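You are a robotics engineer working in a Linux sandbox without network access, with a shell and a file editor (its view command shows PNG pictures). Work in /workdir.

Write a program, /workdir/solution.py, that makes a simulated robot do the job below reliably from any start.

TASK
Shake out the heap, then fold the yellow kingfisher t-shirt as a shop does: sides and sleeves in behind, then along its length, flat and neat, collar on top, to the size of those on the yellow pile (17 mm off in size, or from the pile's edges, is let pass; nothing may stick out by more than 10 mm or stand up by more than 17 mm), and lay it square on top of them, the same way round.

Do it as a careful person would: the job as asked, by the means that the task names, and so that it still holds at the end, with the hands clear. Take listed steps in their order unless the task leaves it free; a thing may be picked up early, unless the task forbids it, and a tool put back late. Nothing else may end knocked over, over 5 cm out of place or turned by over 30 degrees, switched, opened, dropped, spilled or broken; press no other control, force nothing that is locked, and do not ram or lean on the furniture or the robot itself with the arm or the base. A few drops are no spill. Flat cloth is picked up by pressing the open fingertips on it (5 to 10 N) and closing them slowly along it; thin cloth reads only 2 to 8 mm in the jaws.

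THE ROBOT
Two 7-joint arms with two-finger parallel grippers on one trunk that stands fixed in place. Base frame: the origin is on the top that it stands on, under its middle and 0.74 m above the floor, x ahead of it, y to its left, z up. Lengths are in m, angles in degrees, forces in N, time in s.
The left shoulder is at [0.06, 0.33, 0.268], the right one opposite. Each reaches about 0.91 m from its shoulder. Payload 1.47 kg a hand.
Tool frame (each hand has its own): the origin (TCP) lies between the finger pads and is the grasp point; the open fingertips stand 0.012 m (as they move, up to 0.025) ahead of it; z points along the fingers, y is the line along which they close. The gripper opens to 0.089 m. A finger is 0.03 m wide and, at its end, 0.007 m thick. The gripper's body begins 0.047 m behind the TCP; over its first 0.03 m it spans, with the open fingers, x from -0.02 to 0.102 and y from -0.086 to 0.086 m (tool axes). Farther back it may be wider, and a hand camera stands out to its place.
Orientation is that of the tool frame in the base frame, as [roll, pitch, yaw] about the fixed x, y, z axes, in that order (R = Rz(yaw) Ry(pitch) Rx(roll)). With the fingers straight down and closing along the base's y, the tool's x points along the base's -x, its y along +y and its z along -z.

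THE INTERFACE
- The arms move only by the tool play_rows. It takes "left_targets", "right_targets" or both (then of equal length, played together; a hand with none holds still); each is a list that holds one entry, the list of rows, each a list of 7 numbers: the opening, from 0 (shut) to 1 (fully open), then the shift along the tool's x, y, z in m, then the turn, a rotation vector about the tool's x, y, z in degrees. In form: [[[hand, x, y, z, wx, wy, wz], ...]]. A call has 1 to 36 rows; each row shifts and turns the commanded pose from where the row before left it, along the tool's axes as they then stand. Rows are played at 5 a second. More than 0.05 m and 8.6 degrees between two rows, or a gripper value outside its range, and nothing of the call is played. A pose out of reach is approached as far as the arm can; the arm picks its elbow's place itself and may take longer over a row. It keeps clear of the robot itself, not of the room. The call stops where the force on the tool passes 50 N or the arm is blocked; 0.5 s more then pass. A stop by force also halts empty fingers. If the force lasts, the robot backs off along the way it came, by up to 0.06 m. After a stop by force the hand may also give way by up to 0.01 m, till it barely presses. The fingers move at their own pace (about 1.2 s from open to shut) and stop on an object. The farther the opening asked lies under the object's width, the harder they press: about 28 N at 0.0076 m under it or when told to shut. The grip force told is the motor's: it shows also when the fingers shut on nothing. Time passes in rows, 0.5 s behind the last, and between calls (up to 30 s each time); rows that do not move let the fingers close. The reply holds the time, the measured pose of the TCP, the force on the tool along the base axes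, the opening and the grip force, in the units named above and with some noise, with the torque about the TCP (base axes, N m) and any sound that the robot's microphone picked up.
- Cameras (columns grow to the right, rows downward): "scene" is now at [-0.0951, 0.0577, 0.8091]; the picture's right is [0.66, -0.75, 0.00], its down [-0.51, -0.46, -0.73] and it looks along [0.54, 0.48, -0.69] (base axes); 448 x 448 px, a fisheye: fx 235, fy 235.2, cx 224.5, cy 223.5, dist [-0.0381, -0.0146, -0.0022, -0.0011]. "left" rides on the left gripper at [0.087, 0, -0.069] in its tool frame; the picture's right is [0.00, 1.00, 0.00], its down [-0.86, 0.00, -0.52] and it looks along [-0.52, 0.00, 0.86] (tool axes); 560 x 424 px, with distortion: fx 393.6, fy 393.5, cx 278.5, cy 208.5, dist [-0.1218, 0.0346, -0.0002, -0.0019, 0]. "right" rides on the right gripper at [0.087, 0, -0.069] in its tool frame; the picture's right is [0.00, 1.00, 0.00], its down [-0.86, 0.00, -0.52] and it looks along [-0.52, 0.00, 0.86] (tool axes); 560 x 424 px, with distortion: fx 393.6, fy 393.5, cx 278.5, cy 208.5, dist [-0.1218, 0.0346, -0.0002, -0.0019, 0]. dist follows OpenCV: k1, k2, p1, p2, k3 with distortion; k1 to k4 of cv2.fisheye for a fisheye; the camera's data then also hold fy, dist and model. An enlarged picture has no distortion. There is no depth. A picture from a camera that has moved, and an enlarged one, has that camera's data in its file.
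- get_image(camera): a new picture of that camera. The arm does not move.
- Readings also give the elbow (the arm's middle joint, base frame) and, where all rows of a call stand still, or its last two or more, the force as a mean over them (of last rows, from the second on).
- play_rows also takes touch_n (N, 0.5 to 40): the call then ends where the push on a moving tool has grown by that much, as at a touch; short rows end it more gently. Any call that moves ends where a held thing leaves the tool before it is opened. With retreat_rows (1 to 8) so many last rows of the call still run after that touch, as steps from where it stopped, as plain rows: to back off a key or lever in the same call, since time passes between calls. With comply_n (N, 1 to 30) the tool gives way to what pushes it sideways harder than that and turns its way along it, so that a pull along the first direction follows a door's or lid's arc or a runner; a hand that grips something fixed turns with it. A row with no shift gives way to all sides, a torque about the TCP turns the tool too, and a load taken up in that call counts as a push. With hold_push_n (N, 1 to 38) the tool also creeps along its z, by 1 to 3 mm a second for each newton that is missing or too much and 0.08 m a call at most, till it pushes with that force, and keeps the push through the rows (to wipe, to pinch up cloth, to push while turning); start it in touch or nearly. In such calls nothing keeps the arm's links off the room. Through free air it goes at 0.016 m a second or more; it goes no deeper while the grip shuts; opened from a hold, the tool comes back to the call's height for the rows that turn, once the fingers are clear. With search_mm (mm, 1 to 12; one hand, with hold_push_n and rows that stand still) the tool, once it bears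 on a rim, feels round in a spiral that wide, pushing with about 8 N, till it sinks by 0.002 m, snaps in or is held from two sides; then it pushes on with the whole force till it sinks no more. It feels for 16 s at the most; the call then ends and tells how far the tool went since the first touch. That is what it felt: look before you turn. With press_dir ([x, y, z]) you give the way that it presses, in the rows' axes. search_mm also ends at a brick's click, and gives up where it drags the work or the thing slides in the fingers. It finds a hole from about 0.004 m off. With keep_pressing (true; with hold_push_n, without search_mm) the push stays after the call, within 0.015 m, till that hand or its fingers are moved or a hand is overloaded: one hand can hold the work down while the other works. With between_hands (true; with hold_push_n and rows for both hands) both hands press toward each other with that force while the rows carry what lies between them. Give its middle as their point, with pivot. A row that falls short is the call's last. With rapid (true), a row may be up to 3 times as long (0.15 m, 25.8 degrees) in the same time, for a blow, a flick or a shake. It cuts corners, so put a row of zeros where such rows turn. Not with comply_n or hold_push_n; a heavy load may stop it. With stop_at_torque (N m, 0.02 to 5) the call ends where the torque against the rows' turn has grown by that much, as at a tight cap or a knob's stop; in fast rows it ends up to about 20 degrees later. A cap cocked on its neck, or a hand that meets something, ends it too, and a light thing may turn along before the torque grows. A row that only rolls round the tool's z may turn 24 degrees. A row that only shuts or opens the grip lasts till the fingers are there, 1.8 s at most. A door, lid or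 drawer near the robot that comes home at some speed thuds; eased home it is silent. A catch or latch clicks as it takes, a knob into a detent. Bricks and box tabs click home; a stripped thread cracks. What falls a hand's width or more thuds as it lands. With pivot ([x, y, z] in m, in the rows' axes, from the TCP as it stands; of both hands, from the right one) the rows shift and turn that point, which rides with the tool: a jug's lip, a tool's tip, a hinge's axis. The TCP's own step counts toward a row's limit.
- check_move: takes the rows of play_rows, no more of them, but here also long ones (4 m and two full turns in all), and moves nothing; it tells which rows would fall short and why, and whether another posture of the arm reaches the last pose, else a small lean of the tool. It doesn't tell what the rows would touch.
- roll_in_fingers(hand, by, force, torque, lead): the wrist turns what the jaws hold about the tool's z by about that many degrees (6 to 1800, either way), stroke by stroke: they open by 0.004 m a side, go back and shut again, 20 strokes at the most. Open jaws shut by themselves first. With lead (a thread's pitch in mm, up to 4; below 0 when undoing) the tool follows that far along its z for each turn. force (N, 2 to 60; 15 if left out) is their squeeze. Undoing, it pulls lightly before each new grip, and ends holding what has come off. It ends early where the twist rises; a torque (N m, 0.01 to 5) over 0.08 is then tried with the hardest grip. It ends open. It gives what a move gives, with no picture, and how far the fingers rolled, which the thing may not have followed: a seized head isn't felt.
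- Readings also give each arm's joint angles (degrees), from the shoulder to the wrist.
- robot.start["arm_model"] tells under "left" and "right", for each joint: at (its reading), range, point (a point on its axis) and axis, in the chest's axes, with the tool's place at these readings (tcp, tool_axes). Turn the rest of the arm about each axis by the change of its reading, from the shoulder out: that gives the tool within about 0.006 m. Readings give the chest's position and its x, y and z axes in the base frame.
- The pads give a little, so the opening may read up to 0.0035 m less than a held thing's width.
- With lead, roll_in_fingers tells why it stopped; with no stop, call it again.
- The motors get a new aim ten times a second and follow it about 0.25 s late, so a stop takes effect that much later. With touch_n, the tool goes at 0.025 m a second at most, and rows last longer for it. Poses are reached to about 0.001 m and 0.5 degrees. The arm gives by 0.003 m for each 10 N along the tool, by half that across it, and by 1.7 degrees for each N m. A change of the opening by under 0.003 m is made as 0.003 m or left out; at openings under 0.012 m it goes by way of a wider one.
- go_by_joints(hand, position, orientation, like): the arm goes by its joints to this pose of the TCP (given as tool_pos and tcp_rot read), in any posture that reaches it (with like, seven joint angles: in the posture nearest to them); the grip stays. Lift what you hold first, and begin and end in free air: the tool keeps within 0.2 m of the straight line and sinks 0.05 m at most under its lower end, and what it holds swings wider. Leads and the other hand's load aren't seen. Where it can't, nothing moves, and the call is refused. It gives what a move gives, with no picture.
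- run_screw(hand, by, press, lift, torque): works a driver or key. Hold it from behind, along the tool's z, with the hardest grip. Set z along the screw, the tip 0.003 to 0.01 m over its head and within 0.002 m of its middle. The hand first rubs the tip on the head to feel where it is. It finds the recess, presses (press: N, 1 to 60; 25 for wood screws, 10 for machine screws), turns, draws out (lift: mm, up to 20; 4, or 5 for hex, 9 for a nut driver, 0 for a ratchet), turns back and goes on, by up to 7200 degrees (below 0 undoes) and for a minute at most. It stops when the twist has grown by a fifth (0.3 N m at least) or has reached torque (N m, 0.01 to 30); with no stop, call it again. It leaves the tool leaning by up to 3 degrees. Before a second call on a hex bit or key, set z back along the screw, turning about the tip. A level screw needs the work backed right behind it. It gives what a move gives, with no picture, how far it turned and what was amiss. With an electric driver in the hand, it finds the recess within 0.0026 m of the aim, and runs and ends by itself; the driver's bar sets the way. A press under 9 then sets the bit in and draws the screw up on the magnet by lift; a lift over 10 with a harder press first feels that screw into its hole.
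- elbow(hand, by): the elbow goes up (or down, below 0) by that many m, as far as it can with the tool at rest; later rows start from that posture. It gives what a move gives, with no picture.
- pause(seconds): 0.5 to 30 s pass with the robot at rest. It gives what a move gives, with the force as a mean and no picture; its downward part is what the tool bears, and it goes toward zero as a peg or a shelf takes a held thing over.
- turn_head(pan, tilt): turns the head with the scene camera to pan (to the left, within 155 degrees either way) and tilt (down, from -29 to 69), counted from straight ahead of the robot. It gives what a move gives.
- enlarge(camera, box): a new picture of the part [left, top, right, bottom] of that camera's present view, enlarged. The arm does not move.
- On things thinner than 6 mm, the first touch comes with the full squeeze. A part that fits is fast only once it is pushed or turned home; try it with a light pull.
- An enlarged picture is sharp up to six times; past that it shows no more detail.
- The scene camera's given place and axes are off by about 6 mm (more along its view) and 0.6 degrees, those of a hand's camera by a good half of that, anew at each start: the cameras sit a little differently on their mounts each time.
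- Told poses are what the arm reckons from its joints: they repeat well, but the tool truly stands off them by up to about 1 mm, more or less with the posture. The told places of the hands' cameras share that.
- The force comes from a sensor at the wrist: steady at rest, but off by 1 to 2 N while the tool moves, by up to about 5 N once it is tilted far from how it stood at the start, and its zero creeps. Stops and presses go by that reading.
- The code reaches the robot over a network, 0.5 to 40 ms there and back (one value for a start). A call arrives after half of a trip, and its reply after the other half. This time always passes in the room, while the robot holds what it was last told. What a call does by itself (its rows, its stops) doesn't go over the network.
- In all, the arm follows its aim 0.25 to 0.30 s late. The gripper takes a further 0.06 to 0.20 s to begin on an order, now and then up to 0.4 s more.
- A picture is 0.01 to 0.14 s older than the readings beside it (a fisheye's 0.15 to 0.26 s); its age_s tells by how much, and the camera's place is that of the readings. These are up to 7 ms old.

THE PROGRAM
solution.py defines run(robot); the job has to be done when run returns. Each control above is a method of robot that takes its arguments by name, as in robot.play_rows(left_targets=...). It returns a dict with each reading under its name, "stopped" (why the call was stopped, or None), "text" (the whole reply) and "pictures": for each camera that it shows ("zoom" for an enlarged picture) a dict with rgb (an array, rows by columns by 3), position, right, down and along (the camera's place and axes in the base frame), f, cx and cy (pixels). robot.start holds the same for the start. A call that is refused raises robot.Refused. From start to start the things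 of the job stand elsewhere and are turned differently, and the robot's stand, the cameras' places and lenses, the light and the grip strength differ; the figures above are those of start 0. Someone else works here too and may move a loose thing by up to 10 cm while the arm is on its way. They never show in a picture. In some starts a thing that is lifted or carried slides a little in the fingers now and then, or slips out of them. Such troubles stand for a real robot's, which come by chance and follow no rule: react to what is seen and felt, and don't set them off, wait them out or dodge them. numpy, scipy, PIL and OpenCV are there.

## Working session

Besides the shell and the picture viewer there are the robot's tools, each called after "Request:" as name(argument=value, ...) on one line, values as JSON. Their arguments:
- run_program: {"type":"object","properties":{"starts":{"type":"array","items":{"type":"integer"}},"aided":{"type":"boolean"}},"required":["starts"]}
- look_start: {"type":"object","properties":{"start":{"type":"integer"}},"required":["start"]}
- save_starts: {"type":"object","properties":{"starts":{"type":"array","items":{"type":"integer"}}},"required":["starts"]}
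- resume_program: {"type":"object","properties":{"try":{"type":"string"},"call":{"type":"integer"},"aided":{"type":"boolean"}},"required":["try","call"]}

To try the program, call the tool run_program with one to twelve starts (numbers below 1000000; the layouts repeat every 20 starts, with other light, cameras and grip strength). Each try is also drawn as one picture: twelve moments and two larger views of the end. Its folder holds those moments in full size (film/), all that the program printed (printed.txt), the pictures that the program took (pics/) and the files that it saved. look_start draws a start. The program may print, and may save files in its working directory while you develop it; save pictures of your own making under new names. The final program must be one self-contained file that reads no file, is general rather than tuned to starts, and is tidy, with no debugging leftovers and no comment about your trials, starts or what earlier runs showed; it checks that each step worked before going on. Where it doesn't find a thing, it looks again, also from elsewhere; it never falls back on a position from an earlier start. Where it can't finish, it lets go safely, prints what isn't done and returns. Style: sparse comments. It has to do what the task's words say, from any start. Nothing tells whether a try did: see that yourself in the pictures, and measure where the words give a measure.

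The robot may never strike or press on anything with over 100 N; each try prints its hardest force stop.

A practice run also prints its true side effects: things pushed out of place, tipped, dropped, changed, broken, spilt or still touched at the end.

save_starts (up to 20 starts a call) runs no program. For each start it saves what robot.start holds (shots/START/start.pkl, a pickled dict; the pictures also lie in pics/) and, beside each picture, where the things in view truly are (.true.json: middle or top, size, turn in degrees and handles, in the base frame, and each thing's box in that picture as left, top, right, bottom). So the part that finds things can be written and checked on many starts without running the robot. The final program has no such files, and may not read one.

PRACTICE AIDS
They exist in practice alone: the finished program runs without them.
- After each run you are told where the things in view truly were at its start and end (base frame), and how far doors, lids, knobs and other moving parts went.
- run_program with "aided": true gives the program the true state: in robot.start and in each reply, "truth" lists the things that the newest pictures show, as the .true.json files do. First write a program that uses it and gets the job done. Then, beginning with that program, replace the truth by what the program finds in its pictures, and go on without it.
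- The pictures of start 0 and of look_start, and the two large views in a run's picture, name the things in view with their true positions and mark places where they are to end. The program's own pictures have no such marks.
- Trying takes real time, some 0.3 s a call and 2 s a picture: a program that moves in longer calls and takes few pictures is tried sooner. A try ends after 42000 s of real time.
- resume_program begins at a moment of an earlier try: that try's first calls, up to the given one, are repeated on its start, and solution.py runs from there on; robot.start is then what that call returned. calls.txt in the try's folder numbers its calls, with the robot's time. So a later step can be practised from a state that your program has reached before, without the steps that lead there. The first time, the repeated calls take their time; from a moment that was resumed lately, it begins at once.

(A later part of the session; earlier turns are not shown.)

View /workdir/tmp/m.jpg

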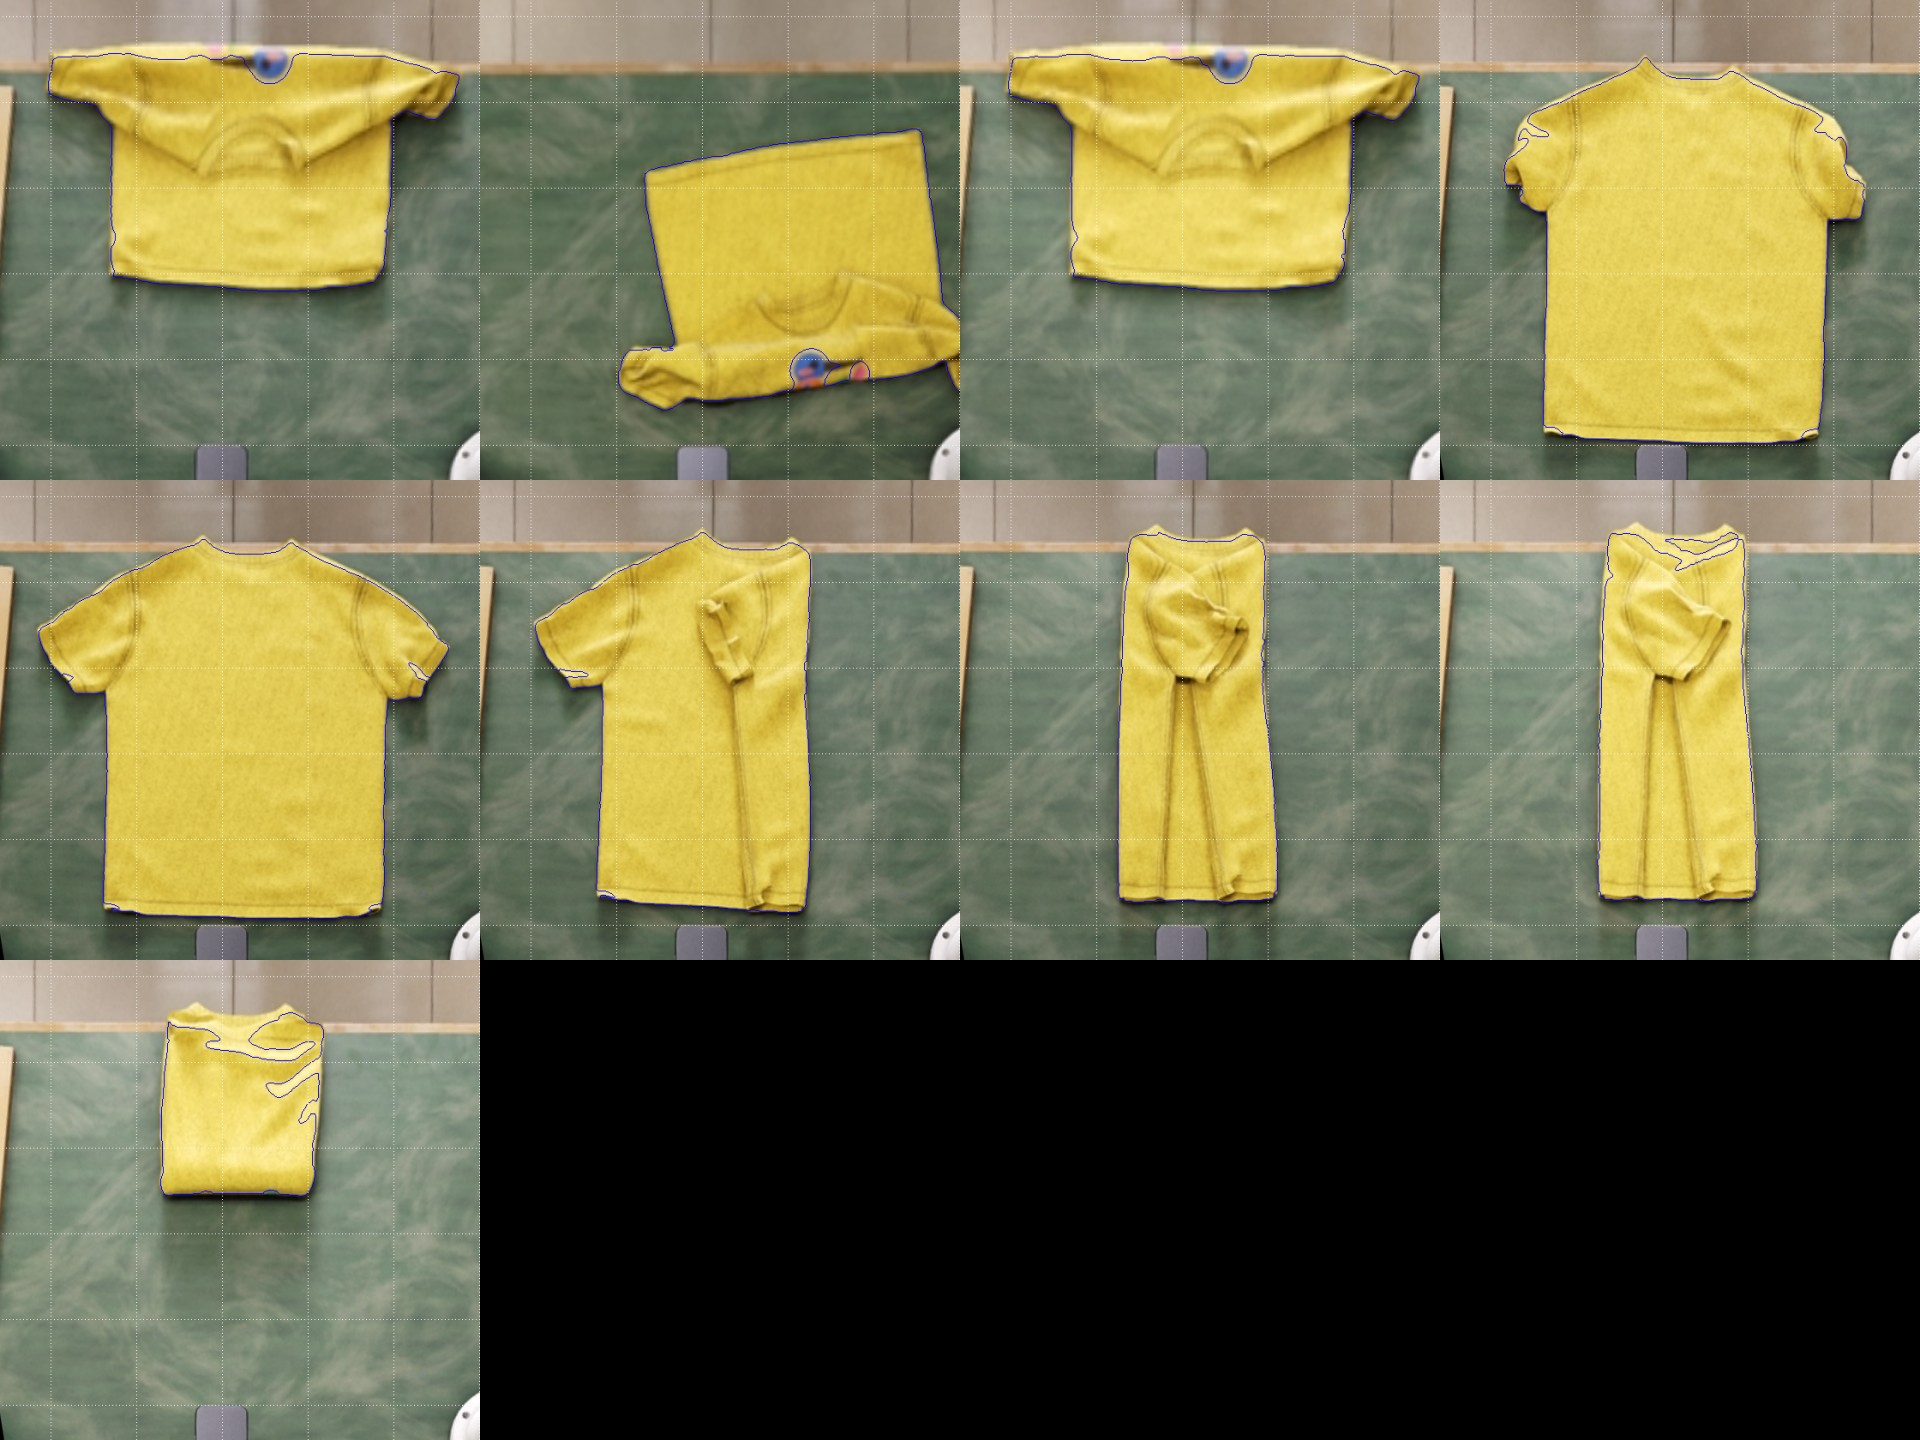

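```bash
cd /workdir; ls dev tmp runs | head -150
```

```text
dev:
arm.py
base.py
cloth.py
dbg.py
e1.py
e10.py
e11.py
e12.py
e13.py
e14.py
e15.py
e16.py
e17.py
e18.py
e19.py
e2.py
e3.py
e4.py
e5.py
e6.py
e7.py
e8.py
e9.py
fake.py
kin.py
last.sh
mk.sh
mont.py
see.py
stage.py
tools.py

runs:
002_start1
003_start1
004_start0
004_start1
004_start2
004_start4
005_start0
006_start0
007_start0
008_start0
009_start0
010_start0
011_start0
012_start0
013_start0
014_start0
015_start0
016_start0
017_start0
018_start0
019_start0
020_start0
021_start0
022_start0
023_start0
023_start1
023_start10
023_start14
023_start18
023_start3
023_start5
023_start7

tmp:
fix.pkl
lefts.jpg
m.jpg
scenes.jpg
t1.py
t2.py
t3.py
t4.py
t5.py
t6.py
```

```bash
cd /workdir; cat dev/base.py; cat dev/mk.sh
```

```text
import copy
import math
import numpy as np
import cv2
from scipy import ndimage
from scipy.optimize import least_squares
from scipy.spatial.transform import Rotation as Rot

HANDS = ("left", "right")
SIDE = {"left": 1, "right": -1}
SHOULDER = {"left": np.array([0.06, 0.33]), "right": np.array([0.06, -0.33])}
WALL_X = -0.12
TIP = 0.025
FULL = 0.0887
EYE = np.array([0.087, 0, -0.069])
EYE_AXES = np.array([[0, 1, 0], [-0.856, 0, -0.517], [-0.517, 0, 0.856]])
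DOWN = np.diag([-1.0, 1.0, -1.0])


def rz(deg):
    return Rot.from_euler("z", deg, degrees=True).as_matrix()


def about(axis, deg):
    axis = np.asarray(axis, float)
    return Rot.from_rotvec(axis / np.linalg.norm(axis) * math.radians(deg)).as_matrix()


def frame(yaw, lean_x=0.0, lean_y=0.0):
    """Tool axes: fingers down and turned by yaw, then swung toward +x and +y by the leans."""
    return Rot.from_rotvec([lean_y, -lean_x, 0], degrees=True).as_matrix() @ rz(yaw) @ DOWN


def unit(deg):
    return np.array([math.cos(math.radians(deg)), math.sin(math.radians(deg))])


def heading(v):
    return math.degrees(math.atan2(v[1], v[0]))


def nearest(angle, to, period=360.0):
    return angle + period * round((to - angle) / period)


class Cam:
    def __init__(self, pic, name, opening=0.0):
        self.name = name
        self.rgb = np.asarray(pic["rgb"])
        self.pos = np.array(pic["position"], float)
        u, _, vt = np.linalg.svd(np.array([pic["right"], pic["down"], pic["along"]], float))
        self.R = u @ vt
        self.f = np.array([pic["f"], pic.get("fy", pic["f"])], float)
        self.c = np.array([pic["cx"], pic["cy"]], float)
        self.model = pic.get("model")
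        self.dist = np.array(pic.get("dist", [0] * 5), float)
        self.clear = np.ones(self.rgb.shape[:2], np.uint8)
        if name != "scene":
            self.hide_fingers(opening)

    def hide_fingers(self, opening):
        tip = TIP - 0.013 * (opening / FULL) ** 3 + 0.003
        for s in (1, -1):
            box = [[x, s * (opening / 2 + y), z] for x in (-0.03, 0.017)
                   for y, z in ((-0.003, tip), (0.011, tip), (-0.003, -0.035), (0.035, -0.02), (0.045, -0.035))]
            px = self.project(self.pos + (np.array(box) - EYE) @ EYE_AXES.T @ self.R)
            cv2.fillConvexPoly(self.clear, cv2.convexHull(px.round().astype(np.int32)), 0)

    def corrected(self, fix):
        """fix: shift (m) and turn (rad) of the mount, in camera axes for a hand and base axes for the head."""
        axes = np.eye(3) if self.name == "scene" else self.R.T
        cam = copy.copy(self)
        cam.pos = self.pos + axes @ fix[:3]
        cam.R = self.R @ Rot.from_rotvec(axes @ fix[3:]).as_matrix().T
        return cam

    def project(self, pts):
        q = (np.asarray(pts, float) - self.pos) @ self.R.T
        k = self.dist
        z = np.maximum(q[..., 2], 1e-6)
        x, y = q[..., 0] / z, q[..., 1] / z
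        r2 = x * x + y * y
        if self.model == "fisheye":
            r = np.sqrt(r2) + 1e-12
            t = np.arctan(r)
            s = t * (1 + k[0] * t**2 + k[1] * t**4 + k[2] * t**6 + k[3] * t**8) / r
            u, v = x * s, y * s
        else:
            r2 = np.minimum(r2, 2.0)
            s = 1 + k[0] * r2 + k[1] * r2**2 + k[4] * r2**3
            u = x * s + 2 * k[2] * x * y + k[3] * (r2 + 2 * x * x)
            v = y * s + k[2] * (r2 + 2 * y * y) + 2 * k[3] * x * y
        return np.stack([u, v], -1) * self.f + self.c

    def rays(self, px):
        px = np.asarray(px, float).reshape(-1, 1, 2)
        K = np.array([[self.f[0], 0, self.c[0]], [0, self.f[1], self.c[1]], [0, 0, 1]])
        if self.model == "fisheye":
            n = cv2.fisheye.undistortPoints(px, K, self.dist[:4])
        else:
            n = cv2.undistortPointsIter(px, K, self.dist, None, None, (3, 20, 1e-9))
        d = np.c_[n.reshape(-1, 2), np.ones(len(px))] @ self.R
        return d / np.linalg.norm(d, axis=1, keepdims=True)

    def on_plane(self, px, z=0.0):
        d = self.rays(px)
        return self.pos + d * ((z - self.pos[2]) / d[:, 2])[:, None]


class Bot:
    """A hand's pose is [x, y, z, yaw, lean_x, lean_y, grip]; its yaw runs on without wrapping."""

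    def __init__(self, robot):
        self.robot = robot
        self.last = dict(robot.start)
        chest = np.array(self.last["chest position"], float)
        self.arms = {h: Arm(h, self.last.get("arm_model", MODEL)[h], chest) for h in HANDS}
        self.grip, self.aim = {}, {}
        self.fix = {name: np.zeros(6) for name in ("scene", *HANDS)}
        for h in HANDS:
            g = self.opening(h) / 0.0887
            self.grip[h] = min(g, 1.0) if g > 0.2 else 0.0

    def pos(self, h):
        return np.array(self.last[h + "_tool_pos"], float)

    def rot(self, h):
        return Rot.from_euler("xyz", self.last[h + "_tcp_rot"], degrees=True).as_matrix()

    def force(self, h):
        return np.array(self.last[h + "_ft_force"], float)

    def opening(self, h):
        return float(self.last[h + "_opening"])

    def pose(self, h):
        """Where the hand is; while it is pushed off its aim, that aim."""
        aim = self.aim.get(h)
        if aim is not None and np.linalg.norm(self.force(h)) > 2 and np.linalg.norm(aim[:3] - self.pos(h)) < 0.01:
            return aim.copy()
        p, r = self.pos(h), self.rot(h)
        z = r[:, 2]
        lean = z[:2] / max(np.hypot(z[0], z[1]), 1e-9) * math.degrees(math.acos(np.clip(-z[2], -1, 1)))
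        yaw = heading(-((frame(0, *lean) @ DOWN).T @ r[:, 0]))
        mid = heading(p[:2] - SHOULDER[h]) + 180 + SIDE[h] * self.last[h + "_joint angles"][6]
        return np.array([*p, nearest(yaw, mid), *lean, self.grip[h]])

    def take(self, reply):
        self.last.update(reply)
        return reply

    def play(self, paths, **opts):
        """paths: hand -> poses, one a row."""
        n = max(map(len, paths.values()))
        paths = {h: [self.pose(h), *p] + [p[-1]] * (n - len(p)) for h, p in paths.items()}
        for i in range(0, n, 36):
            args = {}
            for h, path in paths.items():
                rows = []
                for a, b in zip(path[i:i + 36], path[i + 1:i + 37]):
                    r = frame(*a[3:6])
                    turn = Rot.from_matrix(r.T @ frame(*b[3:6])).as_rotvec(degrees=True)
                    rows.append([float(v) for v in (np.clip(b[6], 0, 1), *r.T @ (b[:3] - a[:3]), *turn)])
                args[h + "_targets"] = [rows]
                self.grip[h], self.aim[h] = rows[-1][0], np.array(b)
            reply = self.take(self.robot.play_rows(**args, **opts))
            if reply["stopped"]:
                self.aim = {}
                break
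        return reply

    def route(self, goals, step=0.048, turn=8.2, start=None):
        """Rows through the goals (hand -> pose or list of poses; nan keeps a value), the hands in step."""
        goals = {h: np.atleast_2d(np.array(g, float)) for h, g in goals.items()}
        now = start or {h: self.pose(h) for h in goals}
        paths = {h: [] for h in goals}
        for k in range(max(map(len, goals.values()))):
            nxt, n = {}, 1
            for h, g in goals.items():
                g = g[min(k, len(g) - 1)]
                nxt[h] = np.where(np.isnan(g), now[h], g)
                d = nxt[h] - now[h]
                swing = math.hypot(abs(d[3]) + 0.3 * np.hypot(d[4], d[5]) * (abs(d[3]) > 5), np.hypot(d[4], d[5]))
                n = max(n, math.ceil(np.linalg.norm(d[:3]) / step), math.ceil(swing / turn))
            for h in goals:
                paths[h] += [now[h] + (nxt[h] - now[h]) * t / n for t in range(1, n + 1)]
            now = nxt
        return paths

    def go(self, goals, step=0.048, turn=8.2, wait=0, **opts):
        paths = self.route(goals, step, turn)
        return self.play({h: p + [p[-1]] * wait for h, p in paths.items()}, **opts)

    def jump(self, h, pose, q):
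        angles = Rot.from_matrix(frame(*pose[3:6])).as_euler("xyz", degrees=True)
        return self.take(self.robot.go_by_joints(hand=h, position=pose[:3].tolist(), orientation=angles.tolist(),
                                                 like=np.asarray(q, float).tolist()))

    def plan(self, goals, flips=(0, 180)):
        goals = {h: np.array(g, float) for h, g in goals.items()}
        rows = self.route(goals, 0.04, 10, start={h: g[0] for h, g in goals.items()})
        rows = {h: [goals[h][0]] + r for h, r in rows.items()}
        return choose_postures(self.arms, rows, flips)

    def stage(self, goals, flips=(0, 180)):
        """Goes to the first of the goals in postures that suit them all."""
        choice, room = self.plan(goals, flips)
        log("stage room %.3f" % room, {h: (q.round().tolist(), t) for h, (q, t) in choice.items()})
        todo = list(choice) * 2
        while todo:
            h = todo.pop(0)
            q, turn = choice[h]
            first = np.array(goals[h][0]) + np.eye(7)[3] * turn
            try:
                self.jump(h, first, q)
                todo = [k for k in todo if k != h]
            except self.robot.Refused as why:
                log("REFUSED", h, why)
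                if h not in todo:
                    self.go({h: first})
        return room

    def park(self):
        for h in HANDS:
            self.jump(h, P([0.40, 0.47 * SIDE[h]], 0.3, 180, (0, 0)), [-22, -20, 0, 125, 0, 75, -22])

    def look(self, name):
        pic = self.robot.get_image(camera=name)["pictures"][name]
        return Cam(pic, name, self.opening(name) if name in HANDS else 0).corrected(self.fix[name])

    def zoom(self, name, box):
        pic = self.robot.enlarge(camera=name, box=[int(b) for b in box])["pictures"]["zoom"]
        return Cam(pic, name).corrected(self.fix[name])


def P(xy=(np.nan, np.nan), z=np.nan, yaw=np.nan, lean=(np.nan, np.nan), grip=np.nan):
    return np.array([xy[0], xy[1], z, yaw, lean[0], lean[1], grip], float)
#!/bin/sh
cd /workdir; cat dev/base.py dev/arm.py dev/stage.py dev/see.py dev/dbg.py "$@" > solution.py; python3 -m py_compile solution.py
```

```bash
cd /workdir; cat dev/arm.py dev/stage.py dev/dbg.py
```

```text
class Arm:
    """Kinematics of one arm, for many postures at once."""

    RADII = np.array([.07, .07, .06, .06, .06, .055, .05, .05, .05, .05, .05, .05, .05, .045, .03, .025])

    def __init__(self, hand, model, chest):
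        self.hand = hand
        self.at = np.array(model["at"], float)
        self.range = np.array(model["range"], float)
        self.point = np.array(model["point"], float) + chest
        self.axis = np.array(model["axis"], float)
        self.axis /= np.linalg.norm(self.axis, axis=1, keepdims=True)
        self.tcp = np.array(model["tcp"], float) + chest
        self.tool = np.array(model["tool_axes"], float).T

    def forward(self, q):
        n = len(q)
        turns = Rot.from_rotvec((np.radians(q - self.at)[..., None] * self.axis).reshape(-1, 3))
        turns = turns.as_matrix().reshape(n, 7, 3, 3)
        r, t = np.tile(np.eye(3), (n, 1, 1)), np.zeros((n, 3))
        points, axes = [], []
        for i in range(7):
            points.append(r @ self.point[i] + t)
            axes.append(r @ self.axis[i])
            r = r @ turns[:, i]
            t = points[-1] - r @ self.point[i]
        return r @ self.tcp + t, r @ self.tool, np.stack(points, 1), np.stack(axes, 1)

    def toward(self, q, pos, rot, steps, free=1.0):
        for _ in range(steps):
            p, r, points, axes = self.forward(q)
            err = np.c_[pos - p, Rot.from_matrix(rot @ r.transpose(0, 2, 1)).as_rotvec()]
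            jt = np.concatenate([np.cross(axes, p[:, None] - points), axes], 2) * np.reshape(free, (-1, 1))
            dq = (jt @ np.linalg.solve(jt.transpose(0, 2, 1) @ jt + 1e-5 * np.eye(6), err[..., None]))[..., 0]
            q = q + np.degrees(dq / np.maximum(1, np.abs(dq).max(1, keepdims=True) / 0.3))
        return q, np.linalg.norm(err[:, :3], axis=1) + 0.2 * np.linalg.norm(err[:, 3:], axis=1)

    def postures(self, pose, yaws, twists):
        s, az = SIDE[self.hand], heading(pose[:2] - SHOULDER[self.hand])
        q = np.array([[-s * az - t, -10, t, 125, 0, 60, s * (y - az - 180)] for y, t in zip(yaws, twists)])
        rot = np.array([frame(y, *pose[4:6]) for y in yaws])
        return self.toward(q, pose[:3], rot, 25, [1, 1, 0, 1, 1, 1, 1])[0]

    def balls(self, q):
        p, r, j, _ = self.forward(q)
        z = r[:, :, 2]
        upper = [j[:, 1] + t * (j[:, 3] - j[:, 1]) for t in (0, .33, .66, 1)]
        fore = [j[:, 3] + t * (j[:, 5] - j[:, 3]) for t in (.25, .5, .75, 1)]
        hand = [p - d * z for d in (.27, .23, .19, .15, .11, .07, .02)]
        return np.stack(upper + fore + hand + [p + r @ [.087, 0, -.069]], 1)

    def follow(self, q, rows, flips):
        """Least room (m) that each posture has left along the rows, and where its links pass."""
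        room, track = np.full(len(q), 1.0), []
        spin = np.array([rz(-f) for f in flips])
        for row in rows:
            q, miss = self.toward(q, row[:3], frame(*row[3:6]) @ spin, 3)
            c = self.balls(q)
            joints = np.minimum(q - self.range[:, 0], self.range[:, 1] - q).min(1)
            base = np.linalg.norm(c[:, 8:, :2] - SHOULDER[self.hand], axis=2) - self.RADII[8:] - 0.07
            room = np.min([
                room, 0.1 - 10 * miss, 0.002 * (joints - 4), 0.003 * (q[:, 3] - 22), 0.003 * (np.abs(q[:, 5]) - 6),
                c[:, 3, 0] - WALL_X, c[:, 3, 2] - 0.3, c[:, -1, 2] - 0.02, base.min(1),
                (np.linalg.norm(c[:, 2:, :2], axis=2) - self.RADII[2:]).min(1) - 0.04], 0)
            track.append(c)
        return room, np.stack(track, 1)


def choose_postures(arms, rows, flips):
    """Start posture and half turn of the wrist for each hand that leave most room along the rows."""
    options = {}
    for h, path in rows.items():
        mid = heading(path[0][:2] - SHOULDER[h]) + 180
        turns = sorted({nearest(path[0][3] + f, mid) - path[0][3] for f in flips})
        turn, twist = np.array([(f, t) for f in turns for t in (-50, -25, 0, 25, 50, 75)], float).T
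        q = arms[h].postures(path[0], path[0][3] + turn, twist)
        room, track = arms[h].follow(q, path, turn)
        options[h] = (q, turn, room, track, 1e-4 * np.abs(twist - 10) + 3e-5 * np.abs(q[:, 6]))
    if len(rows) == 1:
        (h, (q, turn, room, _, cost)), = options.items()
        i = int(np.argmax(np.minimum(room, 0.04) - cost))
        return {h: (q[i], turn[i])}, room[i]
    a, b = options["left"], options["right"]
    room = np.minimum(a[2][:, None], b[2][None])
    for i in range(len(a[0])):
        gap = np.linalg.norm(a[3][i][None, :, :, None] - b[3][:, :, None], axis=-1) - Arm.RADII[:, None] - Arm.RADII
        room[i] = np.minimum(room[i], gap.min((1, 2, 3)))
    each = np.minimum(a[2], 0.04)[:, None] + np.minimum(b[2], 0.04)[None]
    i, j = np.unravel_index(np.argmax(np.minimum(room, 0.03) + 0.5 * each - a[4][:, None] - b[4][None]), room.shape)
    return {"left": (a[0][i], a[1][i]), "right": (b[0][j], b[1][j])}, room[i, j]

import time as _time, pickle as _pickle
_T0 = _time.time()
_STARTS = {0: [0.5007, -0.003, 0.3144], 1: [0.4618, -0.0264, 0.3261], 2: [0.4627, 0.0064, 0.3609], 3: [0.3878, -0.0519, 0.3375], 4: [0.4627, -0.0102, 0.3358], 5: [0.3859, -0.066, 0.3247], 6: [0.4627, -0.0012, 0.3509], 7: [0.3903, -0.0321, 0.3118], 8: [0.3898, -0.0339, 0.3165], 9: [0.3858, -0.0645, 0.2943], 10: [0.384, -0.0782, 0.3371], 11: [0.4601, -0.046, 0.3534], 12: [0.3847, -0.0723, 0.3281], 13: [0.4584, -0.0595, 0.2746], 14: [0.4626, -0.0163, 0.364], 15: [0.5016, -0.0277, 0.2801], 16: [0.4628, -0.008, 0.2821], 17: [0.4625, -0.0178, 0.3654], 18: [0.389, -0.0469, 0.2867], 19: [0.3897, -0.0384, 0.3253]}
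_print = print
def log(*a):
    a = [str(x).replace('np.float64', '') for x in a]
    with open("log.txt", "a") as f:
        _print(*a, file=f)
def which(robot):
    p = np.array(robot.start["right_tool_pos"])
    return min(_STARTS, key=lambda i: np.linalg.norm(p - _STARTS[i]))
def truth(b):
    for t in (b.last.get("truth") or []):
        if "kingfisher" in t.get("name", ""):
            return t
def show(b, tag="", q=False):
    r = b.last
    log("##", tag, "t=%.1f real=%d" % (r["clock"], _time.time() - _T0), "stop=%s" % r.get("stopped") if r.get("stopped") else "")
    for h in HANDS:
        p = b.pose(h)
        log("   ", h[0], r[h + "_tool_pos"], p[3:6].round().tolist(), "F", r[h + "_ft_force"], "op", r[h + "_opening"], r[h+"_grasp_force"], "elb", r[h+"_elbow"][0], r[h + "_joint angles"] if q else "")
    t = truth(b)
    if t: log("    T", t.get("own_corners"), "neck", t.get("neck"), "open", t.get("lies_open"), "top", t.get("top_z"))
MODEL = {'left': {'at': [48.9, -33.88, -26.42, 123.46, -14.38, 87.72, -152.88], 'range': [[-175.0, 175.0], [-116.0, 118.0], [-175.0, 175.0], [-3.0, 181.0], [-175.0, 175.0], [-95.0, 178.0], [-175.0, 175.0]], 'point': [[0.06, 0.33, 0.0], [0.06, 0.33, 0.0], [-0.0474, 0.4531, 0.2433], [-0.0041, 0.439, 0.2695], [0.3121, 0.2989, 0.3303], [0.3121, 0.2989, 0.3303], [0.3796, 0.2643, 0.2332]], 'axis': [[0.0, 0.0, -1.0], [0.7536, 0.6574, 0.0], [0.3664, -0.42, -0.8303], [0.4321, 0.8671, -0.248], [-0.8895, 0.4551, 0.0414], [0.4555, 0.8903, 0.0002], [0.0014, -0.0009, 1.0]], 'slides': [False, False, False, False, False, False, False], 'tcp': [0.3794, 0.2645, 0.0834], 'tool_axes': [[-1.0, -0.0005, 0.0014], [-0.0005, 1.0, 0.0009], [-0.0014, 0.0009, -1.0]]}, 'right': {'at': [25.79, 4.89, 11.9, 95.12, -0.98, 80.08, -142.15], 'range': [[-175.0, 175.0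], [-116.0, 118.0], [-175.0, 175.0], [-3.0, 181.0], [-175.0, 175.0], [-95.0, 178.0], [-175.0, 175.0]], 'point': [[0.06, -0.33, 0.0], [0.06, -0.33, 0.0], [0.0825, -0.3191, 0.292], [0.1239, -0.2871, 0.2876], [0.4018, -0.0731, 0.305], [0.4018, -0.0731, 0.305], [0.4618, -0.0265, 0.208]], 'axis': [[0.0, 0.0, 1.0], [-0.4351, 0.9004, 0.0], [0.0768, 0.0371, 0.9964], [-0.6107, 0.7917, 0.0176], [0.7781, 0.6041, -0.1721], [-0.6131, 0.79, 0.0008], [-0.0004, 0.0007, -1.0]], 'slides': [False, False, False, False, False, False, False], 'tcp': [0.4617, -0.0264, 0.0582], 'tool_axes': [[-1.0, 0.0006, 0.0004], [0.0006, 1.0, 0.0007], [-0.0004, 0.0007, -1.0]]}}
```

```bash
cd /workdir; cat dev/see.py; cat dev/e19.py
```

```text
CELL = 0.001
CORNER = np.array([0.0, -0.5])
CELLS = (700, 1200)
GRID = np.stack(np.indices(CELLS), -1) * CELL + CORNER


def plan_view(cam, image, z=0.0):
    """The image as it would look from straight above if all lay at height z, and where it is known."""
    coarse = np.stack(np.indices((CELLS[0] // 10 + 1, CELLS[1] // 10 + 1)), -1) * 10 * CELL + CORNER
    uv = cam.project(np.dstack([coarse, np.full(coarse.shape[:2], z)])).astype(np.float32)
    at = (np.indices(CELLS) / 10).astype(np.float32)
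    uv = np.dstack([ndimage.map_coordinates(uv[..., k], at, order=1) for k in (0, 1)])
    flat, known = (cv2.remap(a.astype(np.float32), uv, None, cv2.INTER_LINEAR) for a in (image, cam.clear))
    return flat, known > 0.99


def table_texture(cam):
    rgb, known = plan_view(cam, cam.rgb)
    soft = cv2.GaussianBlur(rgb, (0, 0), 2) + 4
    tint = soft / soft.sum(2, keepdims=True)
    near = known & (GRID[..., 0] < 0.5)
    yellow = yellowness(soft)
    plain = near & (yellow < np.median(yellow[near]))
    bare = known & (np.linalg.norm(tint - np.median(tint[plain], 0), axis=2) < 0.06)
    grey = np.log(rgb.mean(2) + 8)
    detail = cv2.GaussianBlur(grey, (0, 0), 1.5) - cv2.GaussianBlur(grey, (0, 0), 7)
    return detail * bare, ndimage.minimum_filter(bare, 65)


def matches(a, b, half=24, reach=24):
    """Places where two cameras show the same patch of the table."""
    (da, good_a), (db, good_b) = a, b
    out = []
    for i in range(60, 540, 25):
        for j in range(60, CELLS[1] - 60, 25):
            if not (good_a[i, j] and good_b[i, j]):
                continue
            wide = half + reach
            score = cv2.matchTemplate(db[i - wide:i + wide + 1, j - wide:j + wide + 1],
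                                      da[i - half:i + half + 1, j - half:j + half + 1], cv2.TM_CCOEFF_NORMED)
            k, m = np.unravel_index(np.argmax(score), score.shape)
            if score[k, m] < 0.6 or not (0 < k < 2 * reach and 0 < m < 2 * reach):
                continue
            fine = [0.5 * (s[0] - s[2]) / (s[0] - 2 * s[1] + s[2] - 1e-9) for s in (score[k - 1:k + 2, m], score[k, m - 1:m + 2])]
            out.append([GRID[i, j], GRID[i, j] + (np.array([k, m]) - reach + fine) * CELL])
    return np.array(out).reshape(-1, 2, 2)


def calibrate(cams):
    """Corrections of the camera mounts that make all views of the table agree."""
    names = ("scene", *HANDS)
    textures = [table_texture(c) for c in cams]
    pairs = []
    for i, j in zip(*np.triu_indices(len(cams), 1)):
        found = matches(textures[i], textures[j]) if cams[j].name != "scene" else []
        if len(found):
            pairs.append([(cams[k], np.c_[found[:, n], np.zeros(len(found))] - cams[k].pos) for n, k in enumerate((i, j))])
    spread = np.outer([1, 0.6, 0.6], [0.006] * 3 + [0.01] * 3)

    def landing(cam, rays, fixes):
        true = cam.corrected(fixes[names.index(cam.name)])
        d = rays @ cam.R.T @ true.R
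        return true.pos[:2] - d[:, :2] * (true.pos[2] / d[:, 2:])

    def misfit(x):
        fixes = x.reshape(3, 6) * spread
        return np.concatenate([x] + [(landing(*a, fixes) - landing(*b, fixes)).ravel() / 0.001 for a, b in pairs])

    x = least_squares(misfit, np.zeros(18), loss="soft_l1").x
    fit = least_squares(misfit, x, loss="cauchy")
    log("calibration", len(fit.fun) // 2, "median mm", np.median(np.abs(fit.fun[18:])).round(2), fit.x.round(1))
    return dict(zip(names, fit.x.reshape(3, 6) * spread))


def yellowness(rgb):
    r, g, b = np.moveaxis(np.asarray(rgb, np.float32), -1, 0)
    return (np.minimum(r, g) - b) / (np.maximum(r, g) + 6)


def yellow(cam):
    """Above 0 where the picture shows the shirts' colour."""
    rgb = cv2.GaussianBlur(cam.rgb.astype(np.float32), (0, 0), 0.6)
    r, g, b = np.moveaxis(rgb, -1, 0)
    pure = yellowness(rgb) - 0.38 - 0.8 * np.clip(0.75 - (g - b) / np.maximum(r - b, 1), 0, 1)
    depth = np.minimum(r, g) - b
    usual = np.median(depth[pure > 0.05]) if (pure > 0.05).any() else 100
    return np.minimum(pure, 0.5 * (depth / usual - 0.3))


def blobs(mask, least=0.004):
    """Outlines of the mask's parts in m, the largest first."""
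    mask = cv2.morphologyEx(mask.astype(np.uint8), cv2.MORPH_OPEN, np.ones((3, 3), np.uint8))
    found = cv2.findContours(mask, cv2.RETR_EXTERNAL, cv2.CHAIN_APPROX_NONE)[0]
    found = sorted((c for c in found if cv2.contourArea(c) * CELL**2 > least), key=cv2.contourArea, reverse=True)
    return [c[:, 0, ::-1] * CELL + CORNER for c in found]


def filled(outline, grow=0.0):
    mask = np.zeros(CELLS, np.uint8)
    pts = np.round((outline - CORNER) / CELL).astype(np.int32)[:, ::-1].copy()
    cv2.fillPoly(mask, [pts], 1)
    if grow:
        cv2.polylines(mask, [pts], True, int(grow > 0), int(2 * abs(grow) / CELL))
    return mask > 0


def cloth_mask(cams, z):
    """Where all cameras that see the place show yellow."""
    mask, seen = np.ones(CELLS, bool), np.zeros(CELLS, bool)
    for cam in cams:
        score, known = plan_view(cam, yellow(cam), z)
        mask &= (score > 0) | ~known
        seen |= known
    return mask & seen


def on_board(cam, outline):
    rgb, known = plan_view(cam, cam.rgb)
    ring = rgb[filled(outline, 0.015) & ~filled(outline, 0.005) & known]
    return np.mean(ring[:, 0] > 1.05 * ring[:, 1]) > 0.4


def height_of(top, other, outline):
    """Height at which two cameras agree best on what lies inside the outline."""
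    px = top.project(np.c_[GRID[filled(outline, -0.02)][::20], np.zeros(filled(outline, -0.02).sum())[::20]])
    tints = [cv2.GaussianBlur(yellowness(c.rgb), (0, 0), 1.5) for c in (top, other)]
    sample = lambda k, at: ndimage.map_coordinates(tints[k], at.T[::-1], order=1, mode="nearest")
    heights = np.arange(0.0, 0.15, 0.001)
    return heights[np.argmin([np.abs(sample(0, px) - sample(1, other.project(top.on_plane(px, z)))).mean() for z in heights])]


class Frame:
    """Axes on the table: u along the angle, v to its left."""

    def __init__(self, origin, angle):
        self.origin, self.angle = np.array(origin, float), angle
        self.U, self.V = unit(angle), unit(angle + 90)

    def at(self, u, v):
        return self.origin + u * self.U + v * self.V

    def of(self, xy):
        return (np.asarray(xy) - self.origin) @ np.array([self.U, self.V]).T


def edge_line(uv, side, low, high):
    """Slope and offset of the outline's left (1) or right (-1) edge between two values of u."""
    stations = np.arange(low, high, 0.004)
    rim = [(u, side * (side * uv[np.abs(uv[:, 0] - u) < 0.002, 1]).max(initial=-1)) for u in stations]
    u, v = np.array(rim).T
    keep = np.abs(v) < 1
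    for _ in range(3):
        line = np.polyfit(u[keep], v[keep], 1)
        off = np.abs(np.polyval(line, u) - v)
        keep = off <= max(0.0015, np.percentile(off, 70))
    return line


def folded_shirt(outline):
    """Middle and axis (from the collar to the fold), length and width of a folded shirt seen from above."""
    middle, (a, b), angle = cv2.minAreaRect(outline.astype(np.float32))
    f = Frame(middle, angle + 90 * (b > a))
    u = f.of(GRID[filled(outline)])[:, 0]
    f = Frame(middle, f.angle + 180 * ((u < u.min() + 0.02).sum() > (u > u.max() - 0.02).sum()))
    left, right = (edge_line(f.of(outline), s, -0.075, 0.085) for s in (1, -1))
    f = Frame(f.at(0, (left[1] + right[1]) / 2), nearest(f.angle + math.degrees(left[0] + right[0]) / 2, 0))
    uv = f.of(outline)
    fold, tips = edge_line(uv[:, ::-1], 1, -0.07, 0.07)[1], uv[:, 0].min()
    return Frame(f.at((fold + tips) / 2, 0), f.angle), fold - tips, left[1] - right[1]

def view_pose(xy, z, yaw, tilt=20):
    lean = -tilt * unit(yaw)
    return np.r_[np.r_[xy, z] - frame(yaw, *lean) @ [0.087, 0, -0.069], yaw, lean, 1.0]

VIEWS = [("right", (0.38, -0.20), 90), ("right", (0.42, -0.14), 270), ("right", (0.44, 0.0), 180),
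         ("left", (0.33, 0.10), 270), ("left", (0.36, 0.08), 90), ("left", (0.46, 0.05), 180), ("left", (0.35, 0.41), 90)]

def run(robot):
    b = Bot(robot)
    robot.turn_head(pan=0, tilt=62)
    b.park()
    b.look("scene")
    b.zoom("scene", [154, 154, 314, 314]); b.zoom("scene", [104, 164, 234, 294]); b.zoom("scene", [214, 164, 344, 294])
    last = "right"
    for h, xy, yaw in VIEWS:
        if h != last: b.park()
        last = h
        b.stage({h: [view_pose(xy, 0.47, yaw)] * 2}, (0,)); b.look(h)
    show(b, "end"); log(b.last.get("truth"))
```

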